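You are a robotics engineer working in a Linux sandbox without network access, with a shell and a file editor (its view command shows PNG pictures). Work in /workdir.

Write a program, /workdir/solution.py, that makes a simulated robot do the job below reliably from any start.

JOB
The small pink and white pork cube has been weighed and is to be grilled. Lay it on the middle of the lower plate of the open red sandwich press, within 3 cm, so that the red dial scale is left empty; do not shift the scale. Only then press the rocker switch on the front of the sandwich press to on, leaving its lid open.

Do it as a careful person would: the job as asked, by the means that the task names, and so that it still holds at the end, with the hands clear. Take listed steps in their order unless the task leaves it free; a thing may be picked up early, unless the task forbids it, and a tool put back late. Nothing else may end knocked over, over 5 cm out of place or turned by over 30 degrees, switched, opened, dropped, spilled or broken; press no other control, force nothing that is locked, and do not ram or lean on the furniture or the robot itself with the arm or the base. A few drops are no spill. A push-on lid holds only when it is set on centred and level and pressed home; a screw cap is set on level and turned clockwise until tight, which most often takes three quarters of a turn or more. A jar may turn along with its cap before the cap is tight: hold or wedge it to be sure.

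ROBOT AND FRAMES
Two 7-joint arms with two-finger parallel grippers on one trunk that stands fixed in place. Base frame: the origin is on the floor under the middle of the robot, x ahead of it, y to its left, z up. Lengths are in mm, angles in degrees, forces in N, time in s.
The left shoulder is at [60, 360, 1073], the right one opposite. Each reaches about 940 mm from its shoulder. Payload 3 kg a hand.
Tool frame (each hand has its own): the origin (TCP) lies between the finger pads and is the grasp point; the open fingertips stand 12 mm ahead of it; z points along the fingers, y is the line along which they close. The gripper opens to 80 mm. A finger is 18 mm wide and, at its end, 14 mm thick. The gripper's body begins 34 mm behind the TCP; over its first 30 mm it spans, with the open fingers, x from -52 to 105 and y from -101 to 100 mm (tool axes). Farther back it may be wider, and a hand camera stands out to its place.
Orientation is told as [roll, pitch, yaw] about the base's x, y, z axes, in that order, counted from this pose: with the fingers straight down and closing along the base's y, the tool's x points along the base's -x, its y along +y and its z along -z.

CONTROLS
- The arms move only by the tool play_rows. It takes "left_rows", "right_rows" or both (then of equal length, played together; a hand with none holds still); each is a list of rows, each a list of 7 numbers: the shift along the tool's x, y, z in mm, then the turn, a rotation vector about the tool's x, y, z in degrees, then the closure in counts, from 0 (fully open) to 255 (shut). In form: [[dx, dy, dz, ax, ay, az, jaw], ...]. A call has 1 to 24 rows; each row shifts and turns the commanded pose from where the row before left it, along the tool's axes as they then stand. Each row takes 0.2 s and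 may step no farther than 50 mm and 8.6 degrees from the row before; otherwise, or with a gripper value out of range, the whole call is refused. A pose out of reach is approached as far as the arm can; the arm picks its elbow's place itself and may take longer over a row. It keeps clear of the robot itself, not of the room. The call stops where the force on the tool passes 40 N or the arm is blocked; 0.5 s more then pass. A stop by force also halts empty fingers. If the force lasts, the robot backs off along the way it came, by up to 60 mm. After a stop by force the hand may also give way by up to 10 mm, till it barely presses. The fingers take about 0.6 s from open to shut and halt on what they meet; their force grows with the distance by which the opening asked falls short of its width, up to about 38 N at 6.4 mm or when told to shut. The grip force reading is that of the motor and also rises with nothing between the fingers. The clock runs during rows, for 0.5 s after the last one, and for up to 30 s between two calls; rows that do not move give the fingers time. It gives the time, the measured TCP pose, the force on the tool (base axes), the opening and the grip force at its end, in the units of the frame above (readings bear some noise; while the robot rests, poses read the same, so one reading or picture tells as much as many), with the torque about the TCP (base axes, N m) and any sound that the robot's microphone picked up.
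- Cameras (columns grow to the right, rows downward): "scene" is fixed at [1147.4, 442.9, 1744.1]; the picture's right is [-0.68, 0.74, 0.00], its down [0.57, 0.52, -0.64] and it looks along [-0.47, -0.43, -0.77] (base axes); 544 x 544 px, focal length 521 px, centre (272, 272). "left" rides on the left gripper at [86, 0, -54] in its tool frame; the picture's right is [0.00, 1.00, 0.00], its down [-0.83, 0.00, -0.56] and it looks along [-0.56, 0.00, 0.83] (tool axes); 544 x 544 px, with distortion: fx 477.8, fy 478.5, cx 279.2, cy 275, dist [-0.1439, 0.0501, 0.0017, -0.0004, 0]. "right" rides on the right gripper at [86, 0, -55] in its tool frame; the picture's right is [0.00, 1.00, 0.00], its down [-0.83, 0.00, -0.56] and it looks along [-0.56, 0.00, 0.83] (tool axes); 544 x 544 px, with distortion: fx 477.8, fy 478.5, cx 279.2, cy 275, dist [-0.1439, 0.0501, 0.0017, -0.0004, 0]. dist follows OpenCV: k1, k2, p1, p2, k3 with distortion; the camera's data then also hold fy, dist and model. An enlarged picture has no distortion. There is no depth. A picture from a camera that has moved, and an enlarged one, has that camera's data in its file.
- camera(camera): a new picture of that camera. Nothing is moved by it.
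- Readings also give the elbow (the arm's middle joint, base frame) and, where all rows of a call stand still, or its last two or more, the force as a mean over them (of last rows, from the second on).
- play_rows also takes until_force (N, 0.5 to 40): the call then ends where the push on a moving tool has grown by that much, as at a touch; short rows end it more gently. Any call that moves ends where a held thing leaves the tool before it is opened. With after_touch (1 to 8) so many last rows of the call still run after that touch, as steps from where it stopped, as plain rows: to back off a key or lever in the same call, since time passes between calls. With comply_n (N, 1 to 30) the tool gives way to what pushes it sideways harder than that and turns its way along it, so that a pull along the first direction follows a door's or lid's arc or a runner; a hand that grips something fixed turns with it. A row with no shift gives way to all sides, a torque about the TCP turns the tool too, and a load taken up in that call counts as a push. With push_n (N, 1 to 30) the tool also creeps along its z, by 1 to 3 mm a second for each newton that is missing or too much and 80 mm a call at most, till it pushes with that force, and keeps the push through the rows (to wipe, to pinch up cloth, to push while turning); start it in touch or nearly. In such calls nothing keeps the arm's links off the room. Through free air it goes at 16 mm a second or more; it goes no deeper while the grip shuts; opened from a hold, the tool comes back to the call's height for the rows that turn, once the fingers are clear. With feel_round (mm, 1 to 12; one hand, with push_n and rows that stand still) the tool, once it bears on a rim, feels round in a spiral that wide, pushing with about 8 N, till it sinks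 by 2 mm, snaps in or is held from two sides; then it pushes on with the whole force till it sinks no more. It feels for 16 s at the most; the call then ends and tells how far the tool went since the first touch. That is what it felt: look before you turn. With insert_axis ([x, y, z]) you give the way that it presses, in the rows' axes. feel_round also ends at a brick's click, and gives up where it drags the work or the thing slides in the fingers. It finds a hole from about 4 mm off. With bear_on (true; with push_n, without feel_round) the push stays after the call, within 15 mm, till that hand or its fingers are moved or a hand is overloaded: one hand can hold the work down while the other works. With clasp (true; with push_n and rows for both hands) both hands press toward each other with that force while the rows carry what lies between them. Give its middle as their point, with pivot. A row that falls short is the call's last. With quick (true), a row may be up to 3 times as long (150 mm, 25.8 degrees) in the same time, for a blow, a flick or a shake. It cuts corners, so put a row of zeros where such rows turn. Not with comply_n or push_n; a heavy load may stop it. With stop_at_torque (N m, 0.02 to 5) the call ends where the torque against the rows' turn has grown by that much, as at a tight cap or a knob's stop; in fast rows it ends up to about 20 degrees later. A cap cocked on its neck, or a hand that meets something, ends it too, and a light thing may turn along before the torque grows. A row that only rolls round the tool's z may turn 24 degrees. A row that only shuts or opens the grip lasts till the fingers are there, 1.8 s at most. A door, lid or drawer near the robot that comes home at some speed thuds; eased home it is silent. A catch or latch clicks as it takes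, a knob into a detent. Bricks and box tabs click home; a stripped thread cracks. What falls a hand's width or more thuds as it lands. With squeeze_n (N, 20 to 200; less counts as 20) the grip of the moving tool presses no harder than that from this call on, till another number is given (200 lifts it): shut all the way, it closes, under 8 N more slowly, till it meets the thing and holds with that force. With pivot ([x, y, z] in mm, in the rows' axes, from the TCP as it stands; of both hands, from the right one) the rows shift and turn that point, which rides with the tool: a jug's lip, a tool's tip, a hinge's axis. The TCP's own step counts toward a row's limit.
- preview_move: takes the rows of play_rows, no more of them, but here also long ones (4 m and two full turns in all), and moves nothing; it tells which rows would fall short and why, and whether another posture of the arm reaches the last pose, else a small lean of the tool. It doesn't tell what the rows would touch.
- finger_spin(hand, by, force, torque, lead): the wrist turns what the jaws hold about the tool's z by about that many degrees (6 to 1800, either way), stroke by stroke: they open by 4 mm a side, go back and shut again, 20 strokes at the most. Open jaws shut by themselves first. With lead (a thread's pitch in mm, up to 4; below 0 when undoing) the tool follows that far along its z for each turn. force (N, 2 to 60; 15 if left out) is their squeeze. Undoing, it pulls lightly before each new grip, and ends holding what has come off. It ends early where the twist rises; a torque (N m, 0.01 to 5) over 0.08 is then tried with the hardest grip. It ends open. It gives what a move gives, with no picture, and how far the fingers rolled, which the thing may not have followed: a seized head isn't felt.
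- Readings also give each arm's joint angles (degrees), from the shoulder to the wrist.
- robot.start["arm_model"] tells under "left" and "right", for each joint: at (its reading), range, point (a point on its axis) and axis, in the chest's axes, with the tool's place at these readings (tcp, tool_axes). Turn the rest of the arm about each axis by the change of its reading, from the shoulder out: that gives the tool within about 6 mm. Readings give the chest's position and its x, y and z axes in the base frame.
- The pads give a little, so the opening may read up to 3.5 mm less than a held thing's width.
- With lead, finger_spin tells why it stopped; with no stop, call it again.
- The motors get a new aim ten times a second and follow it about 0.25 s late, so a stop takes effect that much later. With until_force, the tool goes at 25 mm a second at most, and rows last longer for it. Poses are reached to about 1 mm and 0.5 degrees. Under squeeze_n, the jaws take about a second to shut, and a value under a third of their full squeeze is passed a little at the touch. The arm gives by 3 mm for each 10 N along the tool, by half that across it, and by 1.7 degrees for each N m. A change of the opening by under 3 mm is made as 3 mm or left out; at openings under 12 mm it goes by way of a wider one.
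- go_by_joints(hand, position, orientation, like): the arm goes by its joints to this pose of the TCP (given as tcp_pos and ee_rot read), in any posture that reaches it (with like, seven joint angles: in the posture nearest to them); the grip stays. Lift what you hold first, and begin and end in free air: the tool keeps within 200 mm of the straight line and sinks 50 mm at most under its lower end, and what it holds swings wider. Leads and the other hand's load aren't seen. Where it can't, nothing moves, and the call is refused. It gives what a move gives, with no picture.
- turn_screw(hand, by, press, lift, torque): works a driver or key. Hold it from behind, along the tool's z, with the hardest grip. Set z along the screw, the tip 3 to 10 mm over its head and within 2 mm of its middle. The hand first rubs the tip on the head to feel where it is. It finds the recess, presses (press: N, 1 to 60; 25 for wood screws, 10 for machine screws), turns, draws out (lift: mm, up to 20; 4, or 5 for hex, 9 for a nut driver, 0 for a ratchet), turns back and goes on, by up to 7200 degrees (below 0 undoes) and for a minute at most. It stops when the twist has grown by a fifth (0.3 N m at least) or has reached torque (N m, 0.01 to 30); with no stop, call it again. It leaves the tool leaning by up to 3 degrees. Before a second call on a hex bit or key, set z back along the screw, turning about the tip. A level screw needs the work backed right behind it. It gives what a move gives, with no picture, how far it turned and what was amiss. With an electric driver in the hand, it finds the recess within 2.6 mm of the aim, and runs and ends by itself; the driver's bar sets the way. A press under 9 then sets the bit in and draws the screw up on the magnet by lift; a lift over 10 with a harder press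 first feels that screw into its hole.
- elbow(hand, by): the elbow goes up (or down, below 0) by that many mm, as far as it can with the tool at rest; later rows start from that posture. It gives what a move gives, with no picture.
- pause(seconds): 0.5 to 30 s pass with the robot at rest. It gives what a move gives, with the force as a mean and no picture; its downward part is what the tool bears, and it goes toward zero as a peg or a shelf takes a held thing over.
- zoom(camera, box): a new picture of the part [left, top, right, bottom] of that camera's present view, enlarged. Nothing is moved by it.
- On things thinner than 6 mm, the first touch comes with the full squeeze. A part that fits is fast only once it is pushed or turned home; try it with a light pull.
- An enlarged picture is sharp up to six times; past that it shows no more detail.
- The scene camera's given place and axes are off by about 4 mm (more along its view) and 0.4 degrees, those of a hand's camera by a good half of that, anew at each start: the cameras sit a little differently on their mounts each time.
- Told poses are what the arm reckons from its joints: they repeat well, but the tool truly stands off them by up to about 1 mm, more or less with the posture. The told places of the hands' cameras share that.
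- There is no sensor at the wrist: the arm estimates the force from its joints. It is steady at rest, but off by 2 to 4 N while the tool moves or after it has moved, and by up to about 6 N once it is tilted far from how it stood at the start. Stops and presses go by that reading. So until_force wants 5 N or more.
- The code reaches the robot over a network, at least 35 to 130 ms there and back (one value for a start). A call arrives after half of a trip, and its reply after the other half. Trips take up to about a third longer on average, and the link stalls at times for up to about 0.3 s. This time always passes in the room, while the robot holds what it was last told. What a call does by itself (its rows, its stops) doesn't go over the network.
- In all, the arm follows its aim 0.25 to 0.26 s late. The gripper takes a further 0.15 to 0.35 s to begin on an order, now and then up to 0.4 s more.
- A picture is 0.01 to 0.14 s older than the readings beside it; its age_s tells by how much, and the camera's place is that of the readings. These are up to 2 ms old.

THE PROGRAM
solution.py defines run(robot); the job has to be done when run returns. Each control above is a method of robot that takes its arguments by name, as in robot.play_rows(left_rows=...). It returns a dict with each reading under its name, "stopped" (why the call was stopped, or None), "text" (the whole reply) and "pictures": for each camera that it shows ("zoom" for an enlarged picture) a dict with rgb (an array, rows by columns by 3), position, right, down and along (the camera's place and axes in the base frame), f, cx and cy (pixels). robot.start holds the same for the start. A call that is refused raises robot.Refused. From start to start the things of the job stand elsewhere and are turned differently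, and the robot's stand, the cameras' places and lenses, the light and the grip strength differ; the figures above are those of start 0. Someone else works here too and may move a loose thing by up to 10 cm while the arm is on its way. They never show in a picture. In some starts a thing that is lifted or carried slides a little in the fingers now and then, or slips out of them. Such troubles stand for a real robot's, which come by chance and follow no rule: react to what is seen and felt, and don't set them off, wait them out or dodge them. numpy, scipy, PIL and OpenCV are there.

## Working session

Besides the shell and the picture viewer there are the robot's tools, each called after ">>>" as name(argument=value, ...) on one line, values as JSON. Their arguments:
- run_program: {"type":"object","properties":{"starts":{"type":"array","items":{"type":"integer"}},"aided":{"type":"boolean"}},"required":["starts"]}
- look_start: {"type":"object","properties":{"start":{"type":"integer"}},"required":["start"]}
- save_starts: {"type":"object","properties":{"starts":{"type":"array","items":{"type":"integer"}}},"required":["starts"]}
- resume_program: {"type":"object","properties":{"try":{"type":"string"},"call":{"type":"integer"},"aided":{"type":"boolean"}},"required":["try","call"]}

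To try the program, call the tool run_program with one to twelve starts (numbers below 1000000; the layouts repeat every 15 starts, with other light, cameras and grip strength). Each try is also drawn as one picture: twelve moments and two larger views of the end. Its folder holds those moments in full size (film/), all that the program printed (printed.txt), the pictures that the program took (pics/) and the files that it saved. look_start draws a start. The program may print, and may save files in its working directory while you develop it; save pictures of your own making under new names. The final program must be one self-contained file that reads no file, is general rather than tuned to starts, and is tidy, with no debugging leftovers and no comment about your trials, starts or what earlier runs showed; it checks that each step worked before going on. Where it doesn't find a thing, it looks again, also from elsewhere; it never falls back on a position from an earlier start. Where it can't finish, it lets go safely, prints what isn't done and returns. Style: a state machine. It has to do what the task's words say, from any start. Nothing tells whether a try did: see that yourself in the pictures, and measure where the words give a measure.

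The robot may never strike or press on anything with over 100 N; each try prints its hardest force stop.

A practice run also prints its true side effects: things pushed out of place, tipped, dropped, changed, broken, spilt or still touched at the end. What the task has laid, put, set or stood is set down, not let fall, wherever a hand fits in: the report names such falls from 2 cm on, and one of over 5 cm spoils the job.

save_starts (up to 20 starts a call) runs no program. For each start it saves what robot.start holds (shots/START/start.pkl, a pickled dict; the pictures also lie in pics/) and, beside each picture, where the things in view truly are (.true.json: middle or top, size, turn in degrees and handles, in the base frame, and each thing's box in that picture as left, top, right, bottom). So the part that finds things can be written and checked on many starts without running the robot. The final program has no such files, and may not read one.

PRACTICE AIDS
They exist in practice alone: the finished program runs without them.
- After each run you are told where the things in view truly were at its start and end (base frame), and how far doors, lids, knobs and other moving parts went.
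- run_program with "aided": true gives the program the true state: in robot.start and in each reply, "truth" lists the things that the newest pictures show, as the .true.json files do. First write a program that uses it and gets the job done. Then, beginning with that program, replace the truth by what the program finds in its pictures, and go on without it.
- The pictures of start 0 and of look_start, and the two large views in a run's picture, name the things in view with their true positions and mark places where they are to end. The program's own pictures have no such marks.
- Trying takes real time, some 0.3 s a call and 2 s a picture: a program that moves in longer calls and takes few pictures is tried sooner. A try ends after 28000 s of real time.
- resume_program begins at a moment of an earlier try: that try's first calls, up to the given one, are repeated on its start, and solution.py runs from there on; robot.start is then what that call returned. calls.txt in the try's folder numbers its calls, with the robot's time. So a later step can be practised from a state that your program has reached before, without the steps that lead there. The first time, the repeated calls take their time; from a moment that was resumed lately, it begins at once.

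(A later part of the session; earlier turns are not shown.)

View /workdir/runs/015_start135/film.png

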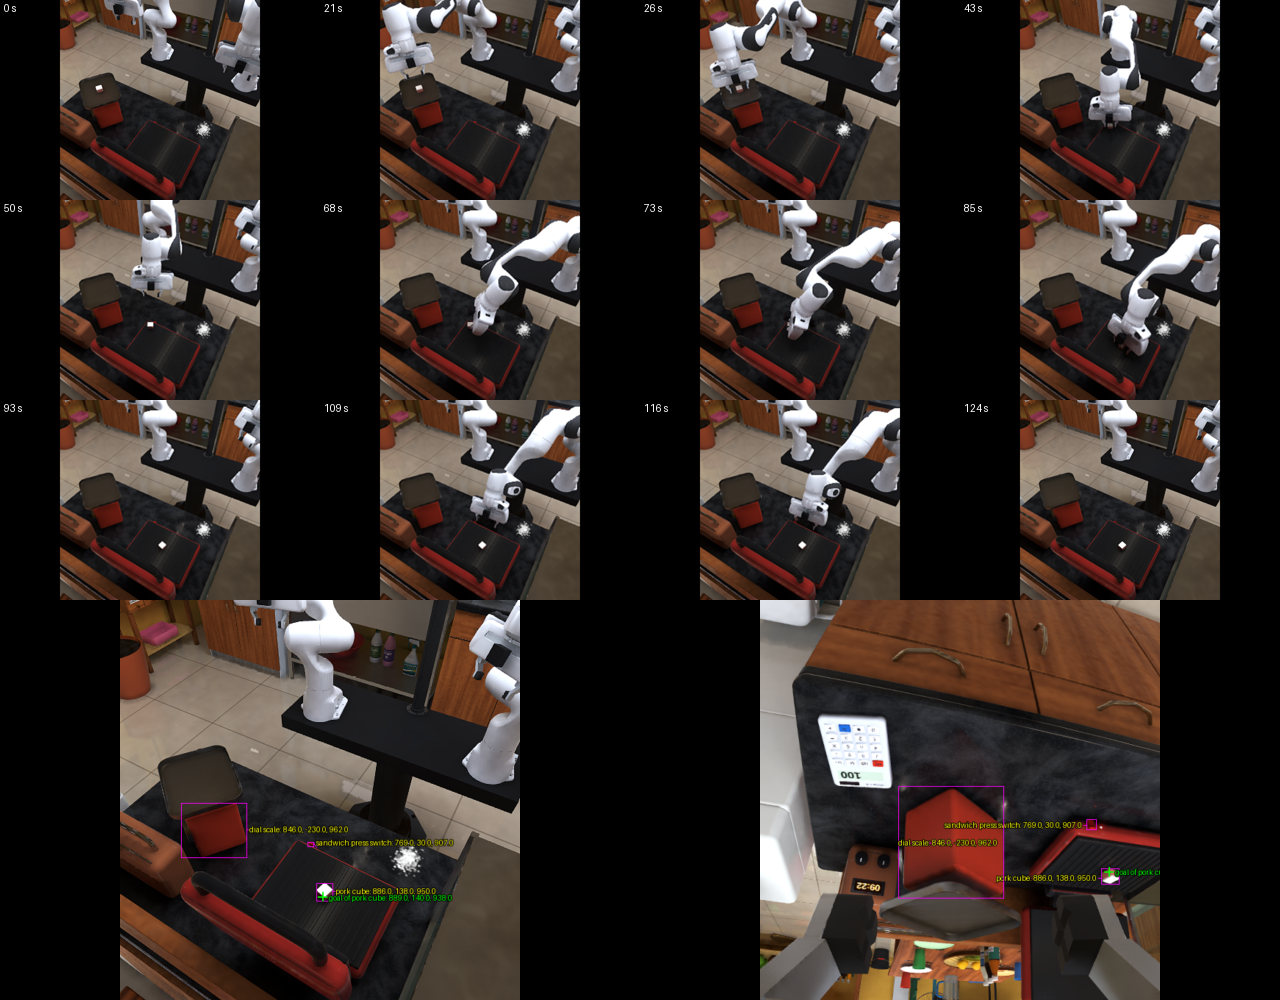

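>>> run_program(starts=[0,4,7], aided=true)

```text
start 0: the program ran to its end; ended at 232 s after 87 calls; force stops 0; side effects: none; picture: runs/016_start0/film.png
truly, at the start (base frame, mm): pork cube middle [844.0, -229.0, 1093.0], turned -36.0 degrees; second sandwich press plate top [889.0, 140.0, 938.0], turned -90.0 degrees; sandwich press switch middle [769.0, 30.0, 908.0], turned to -7.0 degrees (shut -7.0, open 7.0); dial scale middle [846.0, -231.0, 962.0], turned 54.0 degrees; scale pan middle [844.0, -229.0, 1080.0], slid to 0.2 (shut -3.0, open 24.0); calculator middle [710.0, -420.0, 890.0], turned -80.0 degrees; right cake case door middle [838.0, 520.0, 1060.0], slid to 0.0 (shut 0.0, open 240.0)
truly, at the end (base frame, mm): pork cube middle [888.0, 141.0, 950.0], turned 5.0 degrees; second sandwich press plate top [889.0, 140.0, 938.0], turned -90.0 degrees; sandwich press switch middle [769.0, 30.0, 907.0], turned to 7.0 degrees (shut -7.0, open 7.0); dial scale middle [846.0, -231.0, 962.0], turned 54.0 degrees
truly, parts that move: sandwich press switch turns from -7 (shut) to 7 (open) degrees: -7 at the start, -7 to 7 on the way, 7 at the end; scale pan slides from -3 (shut) to 24 (open) mm: 0.2 at the start, 0 to 0.2 on the way, 0 at the end; right cake case door slides from 0 (shut) to 240 (open) mm: 0 at the start, 0 to 0 on the way, 0 at the end; sandwich press plate turns from 0 (shut) to 100 (open) degrees: 100 at the start, 100 to 100 on the way, 100 at the end; battery drawer slides from 0 (shut) to 370 (open) mm: 0 at the start, 0 to 0 on the way, 0 at the end; radio volume knob turns from 0 (shut) to 270 (open) degrees: 0 at the start, 0 to 0 on the way, 0 at the end; radio tuning knob turns from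 0 (shut) to 270 (open) degrees: 0 at the start, 0 to 0 on the way, 0 at the end; game drawer slides from 0 (shut) to 370 (open) mm: 0 at the start, 0 to 0 on the way, 0 at the end
TEST lookouts
from the spare views alone: (841 -227 880 54) (885 141 880 -0) (844 -228 1081 57 0)
from the spare views alone: (841 -228 880 54) (885 141 880 -0) (814 34 938 6 0)
Done: the cube lies on the middle of the plate and the press is on.

start 4: the program ran to its end; ended at 88 s after 34 calls; force stops 0; side effects: none; picture: runs/016_start4/film.png
truly, at the start (base frame, mm): pork cube middle [826.0, -110.0, 1093.0], turned -106.0 degrees; second sandwich press plate top [889.0, 190.0, 938.0], turned -90.0 degrees; sandwich press switch middle [769.0, 80.0, 908.0], turned to -7.0 degrees (shut -7.0, open 7.0); dial scale middle [825.0, -113.0, 962.0], turned -16.0 degrees; scale pan middle [826.0, -110.0, 1080.0], slid to 0.2 (shut -3.0, open 24.0); right cake case door middle [838.0, 570.0, 1060.0], slid to 0.0 (shut 0.0, open 240.0)
truly, at the end (base frame, mm): pork cube middle [764.0, -126.0, 1093.0], turned -106.0 degrees; second sandwich press plate top [889.0, 190.0, 938.0], turned -90.0 degrees; sandwich press switch middle [769.0, 80.0, 908.0], turned to -7.0 degrees (shut -7.0, open 7.0); dial scale middle [825.0, -113.0, 962.0], turned -16.0 degrees
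truly, parts that move: sandwich press switch turns from -7 (shut) to 7 (open) degrees: -7 at the start, -7 to -7 on the way, -7 at the end; scale pan slides from -3 (shut) to 24 (open) mm: 0.2 at the start, -0 to 1 on the way, 0.2 at the end; right cake case door slides from 0 (shut) to 240 (open) mm: 0 at the start, 0 to 0 on the way, 0 at the end; sandwich press plate turns from 0 (shut) to 100 (open) degrees: 100 at the start, 100 to 100 on the way, 100 at the end; radio volume knob turns from 0 (shut) to 270 (open) degrees: 0 at the start, 0 to 0 on the way, 0 at the end; radio tuning knob turns from 0 (shut) to 270 (open) degrees: 0 at the start, 0 to 0 on the way, 0 at the end; battery drawer slides from 0 (shut) to 370 (open) mm: 0 at the start, 0 to 0 on the way, 0 at the end; game drawer slides from 0 (shut) to 370 (open) mm: 0 at the start, 0 to 0 on the way, 0 at the end
TEST giveup
Trouble in 'aim_at_cube': the cube isn't where it was.
Trouble in 'set_down': made-up trouble.
Trouble in 'set_down': made-up trouble.
Trouble in 'set_down': made-up trouble.
Trouble in 'set_down': made-up trouble.
Not done: the cube isn't seen on the middle of the plate.
Not done: the press isn't switched on.

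start 7: the program ran to its end; ended at 171 s after 75 calls; force stops 0; side effects: none; picture: runs/016_start7/film.png
truly, at the start (base frame, mm): pork cube middle [824.0, -159.0, 1093.0], turned -96.0 degrees; second sandwich press plate top [839.0, 140.0, 938.0], turned -90.0 degrees; sandwich press switch middle [719.0, 30.0, 908.0], turned to -7.0 degrees (shut -7.0, open 7.0); dial scale middle [824.0, -162.0, 962.0], turned -6.0 degrees; right cake case door middle [788.0, 520.0, 1060.0], slid to 0.0 (shut 0.0, open 240.0); scale pan middle [824.0, -159.0, 1080.0], slid to 0.2 (shut -3.0, open 24.0); steamed cake middle [905.0, 450.0, 1070.0], turned -90.0 degrees
truly, at the end (base frame, mm): pork cube middle [839.0, 142.0, 950.0], turned -105.0 degrees; second sandwich press plate top [839.0, 140.0, 938.0], turned -90.0 degrees; sandwich press switch middle [719.0, 30.0, 907.0], turned to 7.0 degrees (shut -7.0, open 7.0); dial scale middle [824.0, -162.0, 962.0], turned -6.0 degrees
truly, parts that move: sandwich press switch turns from -7 (shut) to 7 (open) degrees: -7 at the start, -7 to 7 on the way, 7 at the end; right cake case door slides from 0 (shut) to 240 (open) mm: 0 at the start, 0 to 0 on the way, 0 at the end; scale pan slides from -3 (shut) to 24 (open) mm: 0.2 at the start, -0 to 0.8 on the way, 0 at the end; radio volume knob turns from 0 (shut) to 270 (open) degrees: 0 at the start, 0 to 0 on the way, 0 at the end; radio tuning knob turns from 0 (shut) to 270 (open) degrees: 0 at the start, 0 to 0 on the way, 0 at the end; sandwich press plate turns from 0 (shut) to 100 (open) degrees: 100 at the start, 100 to 100 on the way, 100 at the end; battery drawer slides from 0 (shut) to 370 (open) mm: 0 at the start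, 0 to 0 on the way, 0 at the end; game drawer slides from 0 (shut) to 370 (open) mm: 0 at the start, 0 to 0 on the way, 0 at the end
TEST putback
Trouble in 'grasp2': made-up trouble.
Done: the cube lies on the middle of the plate and the press is on.
```

```bash
cd /workdir; cat dev/build.sh; sh dev/build.sh final; wc solution.py; sed -n 1,330p solution.py
```

```text
#!/bin/sh
cd /workdir
cat dev/p1_head.py dev/p2_see.py dev/p3_plan.py dev/p4_job.py > solution.py
[ "$1" = final ] || cat dev/p5_log.py >> solution.py
python3 -m py_compile solution.py && wc -l solution.py
1081 solution.py
 1081  5962 50791 solution.py
"""Lay the pork cube from the dial scale on the open sandwich press, then switch the press on.

A state machine (class Job) finds the things by fitting their shapes to the pictures, plans each
move against a model of the arms and the room, and checks every step before it takes the next.
Lengths are in mm and angles in degrees.  A pose is [x, y, z, roll, pitch, yaw] of a hand's TCP.
"""
import copy
from collections import Counter, defaultdict, namedtuple
from contextlib import suppress
from dataclasses import dataclass, replace
from functools import lru_cache
from itertools import islice, product

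import cv2
import numpy as np
from scipy.optimize import minimize
from scipy.spatial.transform import Rotation

HANDS = ("left", "right")
SIDE = {"left": 1, "right": -1}

# Heights of the surfaces on which the cube can lie.
COUNTER_Z = 880.0
PLATE_Z = COUNTER_Z + 58
PAN_Z = COUNTER_Z + 201

CUBE_HALF = 12.0                    # half its height; it is a little wider than that

# The press's frame lies on the counter under the plate's middle, with x toward the hinge.
ROCKER_SPOT = np.array([-123.0, -110.0, 21.0])      # on the half that switches it on
LAMP_SPOT = np.array([-115.0, -85.0, 27.0])
PLATE_MIDDLE = np.array([0.0, 0.0, PLATE_Z - COUNTER_Z])
WORK_SPOT = np.array([-45.0, 30.0, PLATE_Z - COUNTER_Z])        # with room to roll a tipped cube upright
# Where one hand may leave the cube for the other, if neither reaches all the way.
RELAY_ON_PLATE = [(-70, -108, PLATE_Z - COUNTER_Z), (-72, -55, PLATE_Z - COUNTER_Z)]
RELAY_ON_PAN = [(x, y, PAN_Z - COUNTER_Z) for x, y in ((0, 0), (45, 30), (45, -30), (-45, 30), (-45, -30))]
RELAY_ON_COUNTER = [(-200, -50, 0), (-200, 40, 0)]

# A grip's style is the fingertips' height over the cube's foot, the opening, and a cost.
WIDE, NARROW, TIGHT = (3.5, 56, 0), (3.5, 46, 10), (3.5, 38, 25)
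HIGH = (13.5, 52, 35)               # clears the pan's rim
# Kinds of grip: styles, and the fingers' skews off the cube's faces.  Only the first holds firmly.
GRIP_KINDS = [((WIDE, NARROW, TIGHT), (0,)), ((HIGH,), (0,)), ((WIDE, HIGH), (22, -22))]
TILTS = (0, 10, 20, 28, 36, -10, -20, -30, -40, -48, -56)
LEAST_ROLL = 64                     # rolled this far, the cube settles on its next face
STAND_OFF = 70.0                    # from here the hand's camera looks straight at the cube
TIGHT_CLEARANCE = 6.0
ROUTE_CLEARANCE = 28.0
ROUTE_CEILING = 1280.0
FULL_OPENING = 80.0
GENTLE_SQUEEZE = 25.0
PLACED_WITHIN = 18.0                # of the plate's middle

# Working the rocker: distances of the fingertip ahead of it (and above it).
ROCKER_VIEW = (45.0, 70.0)
ROCKER_GAP = 12.0
ROCKER_STROKE = 19.0

# Poses to look from, as (point, yaw, tilt).  An idle hand waits at its first one.
LOOKOUTS = {"left": [((390, 290, 1260), -33, 18), ((600, 60, 1280), -15, -8), ((520, -80, 1280), -40, 0)],
            "right": [((390, -330, 1260), 15, 18), ((620, -380, 1280), 25, -5), ((520, -60, 1280), 20, 0)]}

# Obstacles, as boxes (low corner, high corner) in the frame of the thing that they go with.
PRESS_BOXES = [((-115, -150, 0), (115, 150, 46)),           # base
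               ((-103, -138, 40), (103, 138, 58)),          # lower plate
               ((112, -95, 0), (150, 95, 95)),              # hinge
               ((130, -150, 60), (260, 150, 380))]          # open lid
ROCKER_BOX = ((-124, -117, 17), (-115, -103, 38))
SCALE_BOXES = [((-80, -72, 0), (80, 65, 165)),              # body and dial
               ((-100, -85, 194), (100, 85, 201)),          # pan
               ((-100, -85, 194), (-94, 85, 213)), ((94, -85, 194), (100, 85, 213)),
               ((-100, -85, 194), (100, -79, 213)), ((-100, 79, 194), (100, 85, 213))]
ROOM_BOXES = [((-300, -640, -880), (300, 1500, 0)),         # counter
              ((-110, 215, 0), (300, 900, 355)),            # cake case
              ((110, -600, 0), (260, -305, 215)),           # radio
              ((230, -640, 0), (300, 900, 150)),            # back board
              ((-260, -630, 0), (-100, -490, 20))]          # calculator


# ---------------------------------------------------------------------------------- geometry

FINGERS_DOWN = np.diag([-1.0, 1.0, -1.0])


def tool_axes(pose):
    """The tool's x, y and z axes as columns."""
    return Rotation.from_euler("xyz", pose[3:], degrees=True).as_matrix() @ FINGERS_DOWN


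def make_pose(point, yaw, tilt=0.0, roll=0.0):
    """A positive tilt points the fingers away from the camera's side."""
    return np.array([*point, roll, -tilt, yaw], float)


def shifted(pose, shift):
    return pose + np.r_[shift, 0, 0, 0]


def backed(pose, distance):
    """The pose drawn back along the fingers."""
    return shifted(pose, -distance * tool_axes(pose)[:, 2])


def wrap(angle, period=360.0):
    return (angle + period / 2) % period - period / 2


def steps_between(start, goal, mm, degrees):
    turn = np.linalg.norm(goal[3:] - start[3:])
    return max(1, int(np.ceil(max(np.linalg.norm(goal[:3] - start[:3]) / mm, turn / degrees))))


@dataclass(frozen=True)
class Place:
    """Where a thing stands: the middle of its foot, and its turn about the vertical."""

    x: float
    y: float
    z: float
    yaw: float

    @property
    def point(self):
        return np.array([self.x, self.y, self.z], float)

    @property
    def axes(self):
        c, s = np.cos(np.radians(self.yaw)), np.sin(np.radians(self.yaw))
        return np.array([[c, -s, 0], [s, c, 0], [0, 0, 1]])

    def to_base(self, points):
        return np.asarray(points, float) @ self.axes.T + self.point

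    def to_local(self, points):
        return (np.asarray(points, float) - self.point) @ self.axes

    def distance(self, other):
        return float(np.linalg.norm(self.point - other.point))


@dataclass(frozen=True)
class Cube(Place):
    """The cube's place.  If it has tipped, its white cap leans toward its own x, by 90 or 180 degrees."""

    lean: float = 0.0

    @property
    def middle(self):
        return self.point + (0, 0, CUBE_HALF)

    @property
    def body_axes(self):
        """As columns; the last one points to the cap."""
        return self.axes @ Rotation.from_euler("y", self.lean, degrees=True).as_matrix()

    @property
    def cap(self):
        return self.body_axes[:, 2]


# ---------------------------------------------------------------------------------- seeing

def rounded_box(low, high, radius):
    """Points whose hull is a box with rounded edges."""
    low, high = np.array(low, float) + radius, np.array(high, float) - radius
    ways = np.array([way for way in product((0, 1), repeat=3) if any(way)], float)
    ways *= radius / np.linalg.norm(ways, axis=1, keepdims=True)
    return np.concatenate([np.where(np.array(corner) > 0, high, low) + ways * corner
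                           for corner in product((-1, 1), repeat=3)])


def rounded_slab(half_x, half_y, radius, z):
    """The outline of a level rectangle with round corners."""
    return [(sx * (half_x - radius + radius * np.cos(a)), sy * (half_y - radius + radius * np.sin(a)), z)
            for sx, sy in product((-1, 1), repeat=2) for a in np.linspace(0, np.pi / 2, 4)]


# A shape is a list of convex parts: (points, is it red, the way it faces if it is one-sided).
# Later parts cover earlier ones, as they do when the thing is seen from above.
PRESS_SHAPE = [(rounded_box((-115, -150, 11), (115, 150, 47), 16), True, None),
               (rounded_box(*ROCKER_BOX, 1), True, None),
               (rounded_box((-98, -135, 46), (98, 135, 58), 2), False, None)]
SCALE_SHAPE = [(np.array(rounded_slab(80, 63, 8, 14) + rounded_slab(66, 61, 8, 165)), True, None),
               (np.array(rounded_slab(63, 58, 8, 166)), False, None),
               (np.array([(72 * np.cos(a), y, 89 + 72 * np.sin(a)) for y in (-70, -61)
                          for a in np.linspace(0, 2 * np.pi, 17)]), False, (0, -1, 0)),
               (np.array(rounded_slab(94, 79, 22, 198) + rounded_slab(100, 85, 26, 213)), False, None)]
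CUBE_POINTS = rounded_box((-13, -13, 0), (13, 13, 2 * CUBE_HALF), 2.5)
# Its pink body and its white cap, about its middle.
CUBE_BODY = rounded_box((-12.5, -12.5, -12), (12.5, 12.5, 7), 2.5)
CUBE_CAP = rounded_box((-13, -13, 5.5), (13, 13, 12), 2)


class View:
    """A picture without distortion, its camera, and maps of the colours that matter."""

    def __init__(self, picture, fingers=()):
        self.position = np.array(picture["position"], float)
        self.axes = np.array([picture["right"], picture["down"], picture["along"]], float)
        self.focal = np.array([picture["f"], picture.get("fy", picture["f"])], float)
        self.centre = np.array([picture["cx"], picture["cy"]], float) - 0.5
        rgb = np.ascontiguousarray(picture["rgb"], np.uint8)
        if picture.get("dist") is not None:
            lens = np.r_[np.c_[np.diag(self.focal), self.centre], [[0, 0, 1]]]
            rgb = cv2.undistort(rgb, lens, np.array(picture["dist"], float))
        self.rgb = cv2.GaussianBlur(rgb.astype(np.float32), (0, 0), 0.7)
        self.free = np.ones(rgb.shape[:2], np.uint8)
        for points in fingers:
            self.hide(points)

        hue, saturation, value = cv2.split(cv2.cvtColor(self.rgb, cv2.COLOR_RGB2HSV))
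        hue = wrap(hue)
        redness = np.minimum.reduce([(saturation - 0.52) / 0.08, (14 - np.abs(hue)) / 3, (value - 35) / 15])
        self.red = np.clip(redness, -1, 1)
        self.pink = (np.abs(hue - 2) < 16) & (saturation > 0.22) & (saturation < 0.7) & (value > 70)
        self.white = np.clip((0.45 - saturation) / 0.2, 0, 1) * np.clip((value - 100) / 60, 0, 1)

    def depth(self, points):
        return (points - self.position) @ self.axes[2]

    def project(self, points):
        seen = (np.asarray(points) - self.position) @ self.axes.T
        return seen[..., :2] / np.maximum(seen[..., 2:], 5) * self.focal + self.centre

    def outline(self, points):
        return cv2.convexHull(self.project(points).astype(np.float32))[:, 0]

    def hide(self, points):
        """Leave out of every fit what a convex thing covers in this view."""
        cv2.fillConvexPoly(self.free, self.outline(points).round().astype(np.int32), 0)

    def without(self, shape, place):
        """This view with a thing left out."""
        view = copy.copy(self)
        view.free = self.free.copy()
        for points, _, _ in shape:
            view.hide(place.to_base(points))
        return view

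    def sample(self, image, pixels):
        pixels = pixels.astype(np.float32).reshape(1, -1, 2)
        return cv2.remap(image, pixels, None, cv2.INTER_LINEAR)[0]


def polish(score, place, mm, degrees):
    """The place near the given one with the highest score."""
    def moved(by):
        return Place(place.x + by[0] * mm, place.y + by[1] * mm, place.z, place.yaw + by[2] * degrees)

    best = minimize(lambda by: -score(moved(by)), np.zeros(3), method="Nelder-Mead",
                    options={"initial_simplex": np.r_[np.zeros((1, 3)), np.eye(3)], "xatol": 0.03,
                             "fatol": np.inf, "maxfev": 150})
    return moved(best.x)


class RedFit:
    """Lays the shape of a red appliance over the red in some views."""

    def __init__(self, shape, views, shrink=1):
        self.shape, self.views, self.shrink = shape, views, shrink
        self.maps = [cv2.resize(view.red * view.free, None, fx=1 / shrink, fy=1 / shrink,
                                interpolation=cv2.INTER_AREA) for view in views]

    def draw(self, place, view, size):
        """Where the thing would show red (255) and where it would show other colours (second plane)."""
        canvas = np.zeros((*size, 2), np.uint8)
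        for points, red, facing in self.shape:
            points = place.to_base(points)
            if facing is not None and (view.position - points[0]) @ place.axes @ facing < 0:
                continue
            corners = ((view.outline(points) + 0.5) / self.shrink - 0.5) * 16
            cv2.fillConvexPoly(canvas, corners.astype(np.int32), (255, 0) if red else (0, 255), shift=4)
        return canvas

    def tally(self, place):
        """How well the red agrees, and how much red there should be, in pixels."""
        agreement = area = 0.0
        for view, red in zip(self.views, self.maps):
            should_be_red, should_not = cv2.split(self.draw(place, view, red.shape))
            count = cv2.countNonZero(should_be_red)
            if count:
                agreement += cv2.mean(red, should_be_red)[0] * count
                agreement -= cv2.mean(np.maximum(red, 0), should_not)[0] * cv2.countNonZero(should_not)
                area += cv2.mean(np.abs(red), should_be_red)[0] * count
        return agreement * self.shrink ** 2, area * self.shrink ** 2

    def score(self, place):
        return self.tally(place)[0]


def fit_appliance(shape, views, guesses):
    """The place of a red appliance, sought from the guesses; None where it isn't clearly seen."""
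    coarse, fine = RedFit(shape, views, shrink=4), RedFit(shape, views)
    likely = sorted(guesses, key=coarse.score, reverse=True)[:8]
    place = max((polish(coarse.score, guess, 15, 8) for guess in likely), key=coarse.score)
    place = polish(fine.score, polish(fine.score, place, 5, 2), 2, 1)
    agreement, area = fine.tally(place)
    return place if area > 1500 and agreement > 0.55 * area else None


def counter_grid(step, yaws):
    return [Place(x, y, COUNTER_Z, yaw)
            for x in np.arange(560, 1010, step) for y in np.arange(-450, 460, step) for yaw in yaws]


def cube_outline_contrast(view, cube, span):
    """How the colour changes across the cube's outline, from a span inside to a span outside.

    It is told for the points along the outline that are in view; 1 is a clear change.
    """
    corners = view.outline(cube.to_base(CUBE_POINTS))
    corners = np.r_[corners, corners[:1]]
    run = np.r_[0, np.cumsum(np.linalg.norm(np.diff(corners, axis=0), axis=1))]
    marks = np.linspace(0, run[-1], 72, endpoint=False)
    rim = np.c_[np.interp(marks, run, corners[:, 0]), np.interp(marks, run, corners[:, 1])]
    along = np.roll(rim, -1, axis=0) - np.roll(rim, 1, axis=0)
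    outward = along[:, ::-1] * (1, -1) / np.linalg.norm(along, axis=1, keepdims=True)
    outward *= np.sign(np.sum(outward * (rim - rim.mean(axis=0)))) * max(1.2, span * view.focal[0] / view.depth(cube.point))
    inner, outer = view.sample(view.rgb, rim - outward), view.sample(view.rgb, rim + outward)
    red, green, _ = (inner - outer).T
    contrast = np.maximum.reduce([red, green, red - green]).clip(0) / np.clip(inner[:, 0] / 5, 15, 35)
    return contrast[view.sample(view.free, rim + outward) > 0]


def cube_colour_match(view, cube):
    """How well the cube's picture is white where its cap should be and pink elsewhere, from 0 to 1."""
    parts = [(CUBE_BODY, 1), (CUBE_CAP, 2)]
    if (view.position - cube.middle) @ cube.cap < CUBE_CAP[:, 2].min():
        parts.reverse()
    canvas = np.zeros_like(view.free)
```

```bash
cd /workdir; sed -n 330,700p solution.py
```

```text
    canvas = np.zeros_like(view.free)
    for points, mark in parts:
        corners = view.outline(points @ cube.body_axes.T + cube.middle) * 16
        cv2.fillConvexPoly(canvas, corners.astype(np.int32), mark, shift=4)
    inside = (cv2.erode(canvas, None) > 0) & (view.free > 0)
    red, green, blue = view.rgb[inside].T + 1
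    white = (green > 0.75 * red) & (np.abs(blue - green) < 0.3 * green) & (red > 100)
    pink = (green > 0.3 * red) & (green < 0.85 * red) & (np.abs(blue - green) < 0.2 * red) & (red > 45)
    glare = red > 250
    return np.where(canvas[inside] == 2, white, np.maximum(pink, 0.8 * glare)).sum() / max(inside.sum(), 1)


def fit_cube(view, guess, reach):
    """The cube within reach of a guess, and how sure that is, from 0 to 1."""
    def score(place):
        return sum(np.log1p(2 * cube_outline_contrast(view, place, span)).sum() for span in (1.2, 2.4))

    offsets = np.linspace(-reach, reach, 7)
    guesses = [Place(guess.x + dx, guess.y + dy, guess.z, yaw)
               for dx, dy, yaw in product(offsets, offsets, range(0, 90, 18))]
    likely = sorted(guesses, key=score, reverse=True)[:4]
    place = max((polish(score, start, 2, 6) for start in likely), key=score)

    ways_to_lie = [(0, 0), (0, 90), (90, 90), (180, 90), (270, 90), (0, 180)]
    cube = max((Cube(*place.point, place.yaw + turn, lean) for turn, lean in ways_to_lie),
               key=lambda cube: cube_colour_match(view, cube) + (0.05 if cube.lean == 0 else 0))
    contrast = cube_outline_contrast(view, cube, 2.0)
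    if len(contrast) < 45:
        return cube, 0.0
    return cube, np.minimum(contrast, 1).mean() * cube_colour_match(view, cube)


def cube_hints(view, spots, count):
    """Those of the spots where the view shows a small pink or white patch on another ground."""
    middles = spots + (0, 0, CUBE_HALF)
    pixels, per_mm = view.project(middles), view.focal[0] / np.maximum(view.depth(middles), 50)
    limit = np.array(view.free.shape[::-1])

    def share(mask, outer, inner=0):
        total, sums, areas = cv2.integral(mask.astype(float) * view.free), [], []
        for half in (outer, inner):
            (x0, y0), (x1, y1) = (np.clip(pixels + sign * half * per_mm[:, None] + 0.5, 0, limit)
                                  .round().astype(int).T for sign in (-1, 1))
            sums.append(total[y1, x1] - total[y0, x1] - total[y1, x0] + total[y0, x0])
            areas.append((x1 - x0) * (y1 - y0))
        return (sums[0] - sums[1]) / np.maximum(areas[0] - areas[1], 1)

    either = np.maximum(view.pink, view.white)
    pinkness = share(view.pink, 17) - share(view.pink, 34, 23)
    strength = share(either, 12) - share(either, 34, 23) + np.minimum(2 * pinkness, 0.5)
    hints = []
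    while len(hints) < count and strength.max() > 0.4:
        hints.append(spots[strength.argmax()])
        strength[np.linalg.norm(spots - hints[-1], axis=1) < 35] = 0
    return hints


def find_cube(searches, blanks=()):
    """The cube that shows best in the searches, each a view and spots to look at; or None.

    What shows at a blank, a place where a close look has found nothing, counts for less.
    """
    found = []
    for view, spots in searches:
        for hint in cube_hints(view, spots, 5):
            cube, sureness = fit_cube(view, Place(*hint, 0), 12)
            sureness -= 0.1 * sum(cube.distance(blank) < 25 for blank in blanks)
            if sureness > 0.73:
                found.append((sureness - view.depth(hint) / 3000, cube))        # near views are truer
    return max(found, key=lambda find: find[0])[1] if found else None


def patch(place, low, high, z):
    """Points, a few mm apart, of a level rectangle given in a thing's frame."""
    spots = product(np.arange(low[0], high[0] + 1, 5), np.arange(low[1], high[1] + 1, 5), [z - place.z])
    return place.to_base(list(spots))


def find_cube_in_room(views, scale, press, room, blanks):
    """The cube on the scale's pan, on the press's plate or on the counter; or None."""
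    pan = patch(scale, (-90, -75), (90, 75), PAN_Z)
    plate = patch(press, (-105, -140), (120, 140), PLATE_Z)
    counter = patch(room, (-300, -640), (230, 500), COUNTER_Z)
    searches = []
    for view in views:
        past_scale = view.without(SCALE_SHAPE, scale)
        searches += [(view, pan), (past_scale, plate), (past_scale.without(PRESS_SHAPE, press), counter)]
    return find_cube(searches, blanks)


def lamp_is_lit(view, press):
    """Whether a glaring spot shows where the press has its pilot lamp."""
    lamp = press.to_base(LAMP_SPOT)
    per_mm = view.focal[0] / view.depth(lamp)
    near = np.zeros_like(view.free)
    cv2.circle(near, view.project(lamp).round().astype(int).tolist(), int(11 * per_mm), 1, -1)
    glaring = (view.rgb.min(axis=2) > 170) & (near & view.free > 0)
    return glaring.sum() > 4 * per_mm ** 2


# ---------------------------------------------------------------------------------- planning

def box_skin(low, high, step):
    """Points spread over the faces of a box."""
    ticks = [np.linspace(a, b, int(np.ceil((b - a) / step)) + 1) for a, b in zip(low, high)]
    points = np.array(list(product(*ticks)))
    return points[(np.isclose(points, low) | np.isclose(points, high)).any(axis=1)]


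def hand_balls(hand):
    """The hand without its fingers, as balls (x, y, z, radius) in the tool's frame."""
    side = SIDE[hand]
    skin = [box_skin((-17, -97, -101), (17, 97, -38), 18),                      # palm
            box_skin((-48, -14, -75), (-30, 14, -46), 18),                      # box on the palm
            [(x, y, z) for x, z in ((78, -59), (94, -51), (102, -66), (87, -76))
             for y in (-12, 0, 12)]]                                            # camera
    balls = [(*point, 4) for part in skin for point in part]
    balls += [(40, 0, -86, 12), (60, 0, -77, 12)]                               # camera's stalk
    balls += [(0, 0, z, 48) for z in range(-130, -260, -25)]                    # wrist
    balls += [(x, side * y, -128, 26) for x, y in ((-28, 66), (-47, 47), (-66, 28), (-40, 40))]
    return np.array(balls, float)


def finger_points(opening):
    """Edges of both fingers in the tool's frame."""
    outline = [(0, 12), (7, 12), (14, 12), (0, 2), (14, 2), (14, -7), (21, -17), (27, -27)]
    return np.array([(x, side * (opening / 2 + y), z)
                     for x in (-9, 0, 9) for side in (-1, 1) for y, z in outline], float)


class Obstacles:
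    """Upright boxes that the arms have to keep clear of."""

    DOUBT = np.array([5.0, 5.0, 0.0])       # places on the counter are less sure than heights

    def __init__(self, groups):
        boxes = [(place, *np.array(box, float)) for place, group in groups for box in group]
        self.axes = np.array([place.axes for place, _, _ in boxes])
        self.middles = np.array([place.to_base((low + high) / 2) for place, low, high in boxes])
        self.halves = np.array([(high - low) / 2 + self.DOUBT for _, low, high in boxes])

    def distances(self, points):
        """From each point to the nearest box; below zero inside one."""
        beyond = np.abs((points - self.middles[:, None]) @ self.axes) - self.halves[:, None]
        outside = np.linalg.norm(np.maximum(beyond, 0), axis=2)
        return (outside + np.minimum(beyond.max(axis=2), 0)).min(axis=0)


class ArmModel:
    """Joints and shape of one arm."""

    STRETCHED = 38.0        # least bend of the elbow that is planned with
    JOINT_MARGIN = 6.0
    FINGER_ALLOWANCE = 6.0  # the fingers may come this much nearer to things than the hand

    def __init__(self, hand, start):
        model = start["arm_model"][hand]
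        chest, chest_axes = np.array(start["chest position"]), np.array(start["chest axes"])
        self.at = np.array(model["at"], float)
        self.points = np.array(model["point"]) @ chest_axes + chest
        self.axes = np.array(model["axis"]) @ chest_axes
        self.axes /= np.linalg.norm(self.axes, axis=1, keepdims=True)
        self.tcp = np.array(model["tcp"]) @ chest_axes + chest
        self.tool = (np.array(model["tool_axes"]) @ chest_axes).T
        self.low, self.high = np.array(model["range"]).T
        self.low, self.high = self.low + self.JOINT_MARGIN, self.high - self.JOINT_MARGIN
        self.low[3] = self.STRETCHED
        self.shoulder = self.points[0]
        self.balls = hand_balls(hand)

    def bearing(self, point):
        """The direction from the shoulder to a point, as a yaw."""
        return np.degrees(np.arctan2(point[1] - self.shoulder[1], point[0] - self.shoulder[0]))

    def forward(self, joints):
        """The joints' points and axes, the TCP and the tool's axes."""
        turns = Rotation.from_rotvec(self.axes * np.radians(joints - self.at)[:, None]).as_matrix()
        turn, shift = np.eye(3), np.zeros(3)
        points, axes = np.empty((7, 3)), np.empty((7, 3))
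        for i in range(7):
            points[i], axes[i] = turn @ self.points[i] + shift, turn @ self.axes[i]
            turn = turn @ turns[i]
            shift = points[i] - turn @ self.points[i]
        return points, axes, turn @ self.tcp + shift, turn @ self.tool

    def follow(self, joints, pose):
        """The joint angles near the given ones that reach a pose, or None."""
        wanted = tool_axes(pose)
        for _ in range(12):
            points, axes, tcp, tool = self.forward(joints)
            turn = Rotation.from_matrix(wanted @ tool.T).as_rotvec()
            error = np.r_[(pose[:3] - tcp) / 300, turn]
            if np.abs(error).max() < 0.004:
                return joints if np.all((joints >= self.low) & (joints <= self.high)) else None
            jacobian = np.c_[np.cross(axes, tcp - points) / 300, axes].T
            step = jacobian.T @ np.linalg.solve(jacobian @ jacobian.T + 1e-3 * np.eye(6), error)
            joints = joints + np.degrees(step) / max(1, np.abs(step).max() / 0.3)
        return None

    def hand_clearance(self, pose, opening, obstacles):
        """How near the hand comes to anything; with no opening given, the fingers don't count."""
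        axes = tool_axes(pose)
        body = obstacles.distances(self.balls[:, :3] @ axes.T + pose[:3]) - self.balls[:, 3]
        if opening is None:
            return body.min()
        fingers = obstacles.distances(finger_points(opening) @ axes.T + pose[:3])
        return min(body.min(), fingers.min() + self.FINGER_ALLOWANCE)

    def closing_clearance(self, pose, opening, obstacles):
        """How near the hand comes to anything while its fingers close on the cube."""
        widths = np.linspace(opening, 2 * CUBE_HALF, 3)
        return min(self.hand_clearance(pose, width, obstacles) for width in widths)

    def arm_clearance(self, joints, obstacles):
        points, axes, _, _ = self.forward(joints)
        elbow, wrist, across = points[3], points[5], axes[5]
        forearm = [wrist + (elbow - wrist) * share + across * offset
                   for share in np.linspace(0, 1, 9) for offset in (-45, 0, 45)]
        return obstacles.distances(np.array(forearm)).min() - 62

    def reach(self, joints, start, goal):
        """The joint angles after a straight move, whatever is in its way, or None."""
        for pose in np.linspace(start, goal, steps_between(start, goal, 150, 45) + 1)[1:]:
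            joints = self.follow(joints, pose)
            if joints is None:
                break
        return joints

    def trace(self, joints, poses, opening, obstacles, clearance):
        """The joint angles after straight legs through the poses; None if they aren't clear."""
        for start, goal in zip(poses, poses[1:]):
            for pose in np.linspace(start, goal, steps_between(start, goal, 20, 8) + 1)[1:]:
                if self.hand_clearance(pose, opening, obstacles) < clearance:
                    return None
                joints = self.follow(joints, pose)
                if joints is None or self.arm_clearance(joints, obstacles) < clearance:
                    return None
        return joints

    def detours(self, pose, other):
        """Corners for a way between two poses: at the first, toward the other, above or drawn in."""
        inward = np.r_[(self.shoulder - pose[:3])[:2], 0]
        inward /= np.linalg.norm(inward)
        corners = [shifted(pose, inward * back + (0, 0, min(up, max(ROUTE_CEILING - pose[2], 0))))
                   for back, up in ((0, 0), (0, 70), (100, 20), (40, 170), (100, 300), (220, 120), (220, 330))]
        if pose[2] > other[2]:
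            for share in (0.4, 0.6, 0.8, 1.0):
                corners.append(pose + share * (other - pose))
                corners[-1][2] = pose[2] + 10
        return corners

    def route(self, joints, start, goal, opening, obstacles):
        """The shortest clear way to a pose: its corners and the last joint angles, or None."""
        def length(poses):
            return sum(steps_between(a, b, 1, 1) for a, b in zip(poses, poses[1:]))

        ways = sorted(([start, first, second, goal] for first in self.detours(start, goal)
                       for second in self.detours(goal, start)), key=length)
        ends = min(self.hand_clearance(pose, opening, obstacles) for pose in (start, goal)) - 1
        for clearance in sorted({min(ends, ROUTE_CLEARANCE), min(ends, ROUTE_CLEARANCE / 2)}, reverse=True):
            for poses in ways:
                last = self.trace(joints, poses, opening, obstacles, clearance)
                if last is not None:
                    return poses[1:], last
        return None

    def can_visit(self, posture, stages, opening, obstacles, clearance):
        """Whether the arm finds a way to each stage, and can go straight through the stage's poses."""
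        pose, joints = posture.pose, posture.joints
        for poses in stages:
            way = self.route(joints, pose, poses[0], opening, obstacles)
            joints = way and self.trace(way[1], poses, opening, obstacles, clearance)
            if joints is None:
                return False
            pose = poses[-1]
        return True


Posture = namedtuple("Posture", "model pose joints")
Grip = namedtuple("Grip", "pose opening cost")
Transfer = namedtuple("Transfer", "hand opening pick place spot")
Push = namedtuple("Push", "hand yaw tilt contact")


def raised(pose):
    """The pose in which a gripped cube is well off its ground."""
    return shifted(backed(pose, 25), (0, 0, 18))


def grip_at(point, yaw, tilt, styles, posture, obstacles):
    """The best of the styles to grip a cube with its foot at a point; None if too tight or too far."""
    model = posture.model
    tips_below_tcp = 12 * np.cos(np.radians(tilt)) + 9 * abs(np.sin(np.radians(tilt)))
    for height, opening, cost in styles:
        pose = make_pose(point + (0, 0, height + tips_below_tcp), yaw, tilt)
        if model.closing_clearance(pose, opening, obstacles) >= TIGHT_CLEARANCE:
            break
    else:
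        return None
    joints = model.reach(posture.joints, posture.pose, shifted(pose, (0, 0, 10)))
    if joints is None or model.arm_clearance(joints, obstacles) < TIGHT_CLEARANCE:
        return None
    slack = np.minimum(joints - model.low, model.high - joints)
    cramp = 2 * max(16 - model.hand_clearance(pose, None, obstacles), 0) + np.maximum(25 - slack, 0).sum()
    return Grip(pose, opening, cost + abs(tilt) / 2 + cramp) if slack.min() > 6 else None


def picks_of(cube, kind, postures, obstacles):
    """The grips of a kind with which the cube can be taken, by hand and tilt."""
    styles, skews = kind
    picks = defaultdict(list)
    for (hand, posture), tilt, skew, quarter in product(postures.items(), TILTS, skews, range(0, 360, 90)):
        middle = posture.model.bearing(cube.point) - 45 * SIDE[hand]        # of the wrist's range
        yaw = middle + wrap(cube.yaw + quarter + skew - middle)
        grip = grip_at(cube.point, yaw, tilt, styles, posture, obstacles)
        if grip:
            picks[hand, tilt].append(grip._replace(cost=grip.cost + abs(yaw - posture.pose[5]) / 20))
    return picks


def can_transfer(transfer, posture, obstacles, clearance):
    _, opening, pick, place, _ = transfer
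    stages = ([backed(pick, STAND_OFF), pick, raised(pick)], [raised(place), place, backed(place, STAND_OFF)])
    return (posture.model.closing_clearance(pick, opening, obstacles) >= clearance
            and posture.model.can_visit(posture, stages, opening, obstacles, clearance))


def awkwardness(cap):
    """0 for a cube whose cap comes to lie up; else the less, the more readily it can be rolled there."""
    return {1: 0.0, 0: 2 + cap[0], -1: 4.0}[round(cap[2])]


def transfers(cube, picks, point, postures, obstacles):
    """Ways for one hand to take the cube and lay it at a point, the best first.

    The hand keeps its tilt from pick to place, so that the cube stays level.  A tipped cube is
    rolled by a change of tilt, or else turned so that it can be rolled next time.
    """
    @lru_cache(maxsize=None)
    def places(hand, tilt):
        yaws = postures[hand].model.bearing(point) - SIDE[hand] * np.arange(-60, 220, 20)
        grips = (grip_at(point, yaw, tilt, [WIDE], postures[hand], obstacles) for yaw in yaws)
        return list(filter(None, grips))

    options = []
    for ((hand, tilt), grips), last_tilt in product(picks.items(), TILTS):
        roll = abs(last_tilt - tilt)
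        if roll == 0 or (cube.lean and roll >= LEAST_ROLL):
            for pick, place in product(grips, places(hand, last_tilt)):
                turn = tool_axes(place.pose) @ tool_axes(pick.pose).T
                depth = CUBE_HALF * np.abs(turn[2] @ cube.axes).sum()       # of its lowest corner
                tcp = point + (0, 0, depth) + turn @ (pick.pose[:3] - cube.middle)
                laid = np.r_[tcp[:2], max(tcp[2], place.pose[2]), place.pose[3:]]
                cost = (pick.cost + place.cost + abs(place.pose[5] - pick.pose[5]) / 10
                        + 150 * awkwardness(turn @ cube.cap) + 2 * abs(wrap(roll, 90)))
                options.append((cost, Transfer(hand, pick.opening, pick.pose, laid, point)))
    options.sort(key=lambda option: option[0])
    return (transfer for _, transfer in options[:30]
            if can_transfer(transfer, postures[transfer.hand], obstacles, TIGHT_CLEARANCE - 1))


def plan_transfer(cube, scale, press, postures, obstacles):
    """A transfer to the plate, or else to a spot from which one can follow; or None."""
    goal = press.to_base(WORK_SPOT if cube.lean else PLATE_MIDDLE)
    spots = [goal, *press.to_base(RELAY_ON_PLATE), *scale.to_base(RELAY_ON_PAN), *press.to_base(RELAY_ON_COUNTER)]

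    def leads_on(transfer):
        left_there = Cube(*transfer.spot, cube.yaw + transfer.place[5] - transfer.pick[5])
        picks = picks_of(left_there, GRIP_KINDS[0], postures, obstacles)
        return any(transfers(left_there, picks, goal, postures, obstacles))
```

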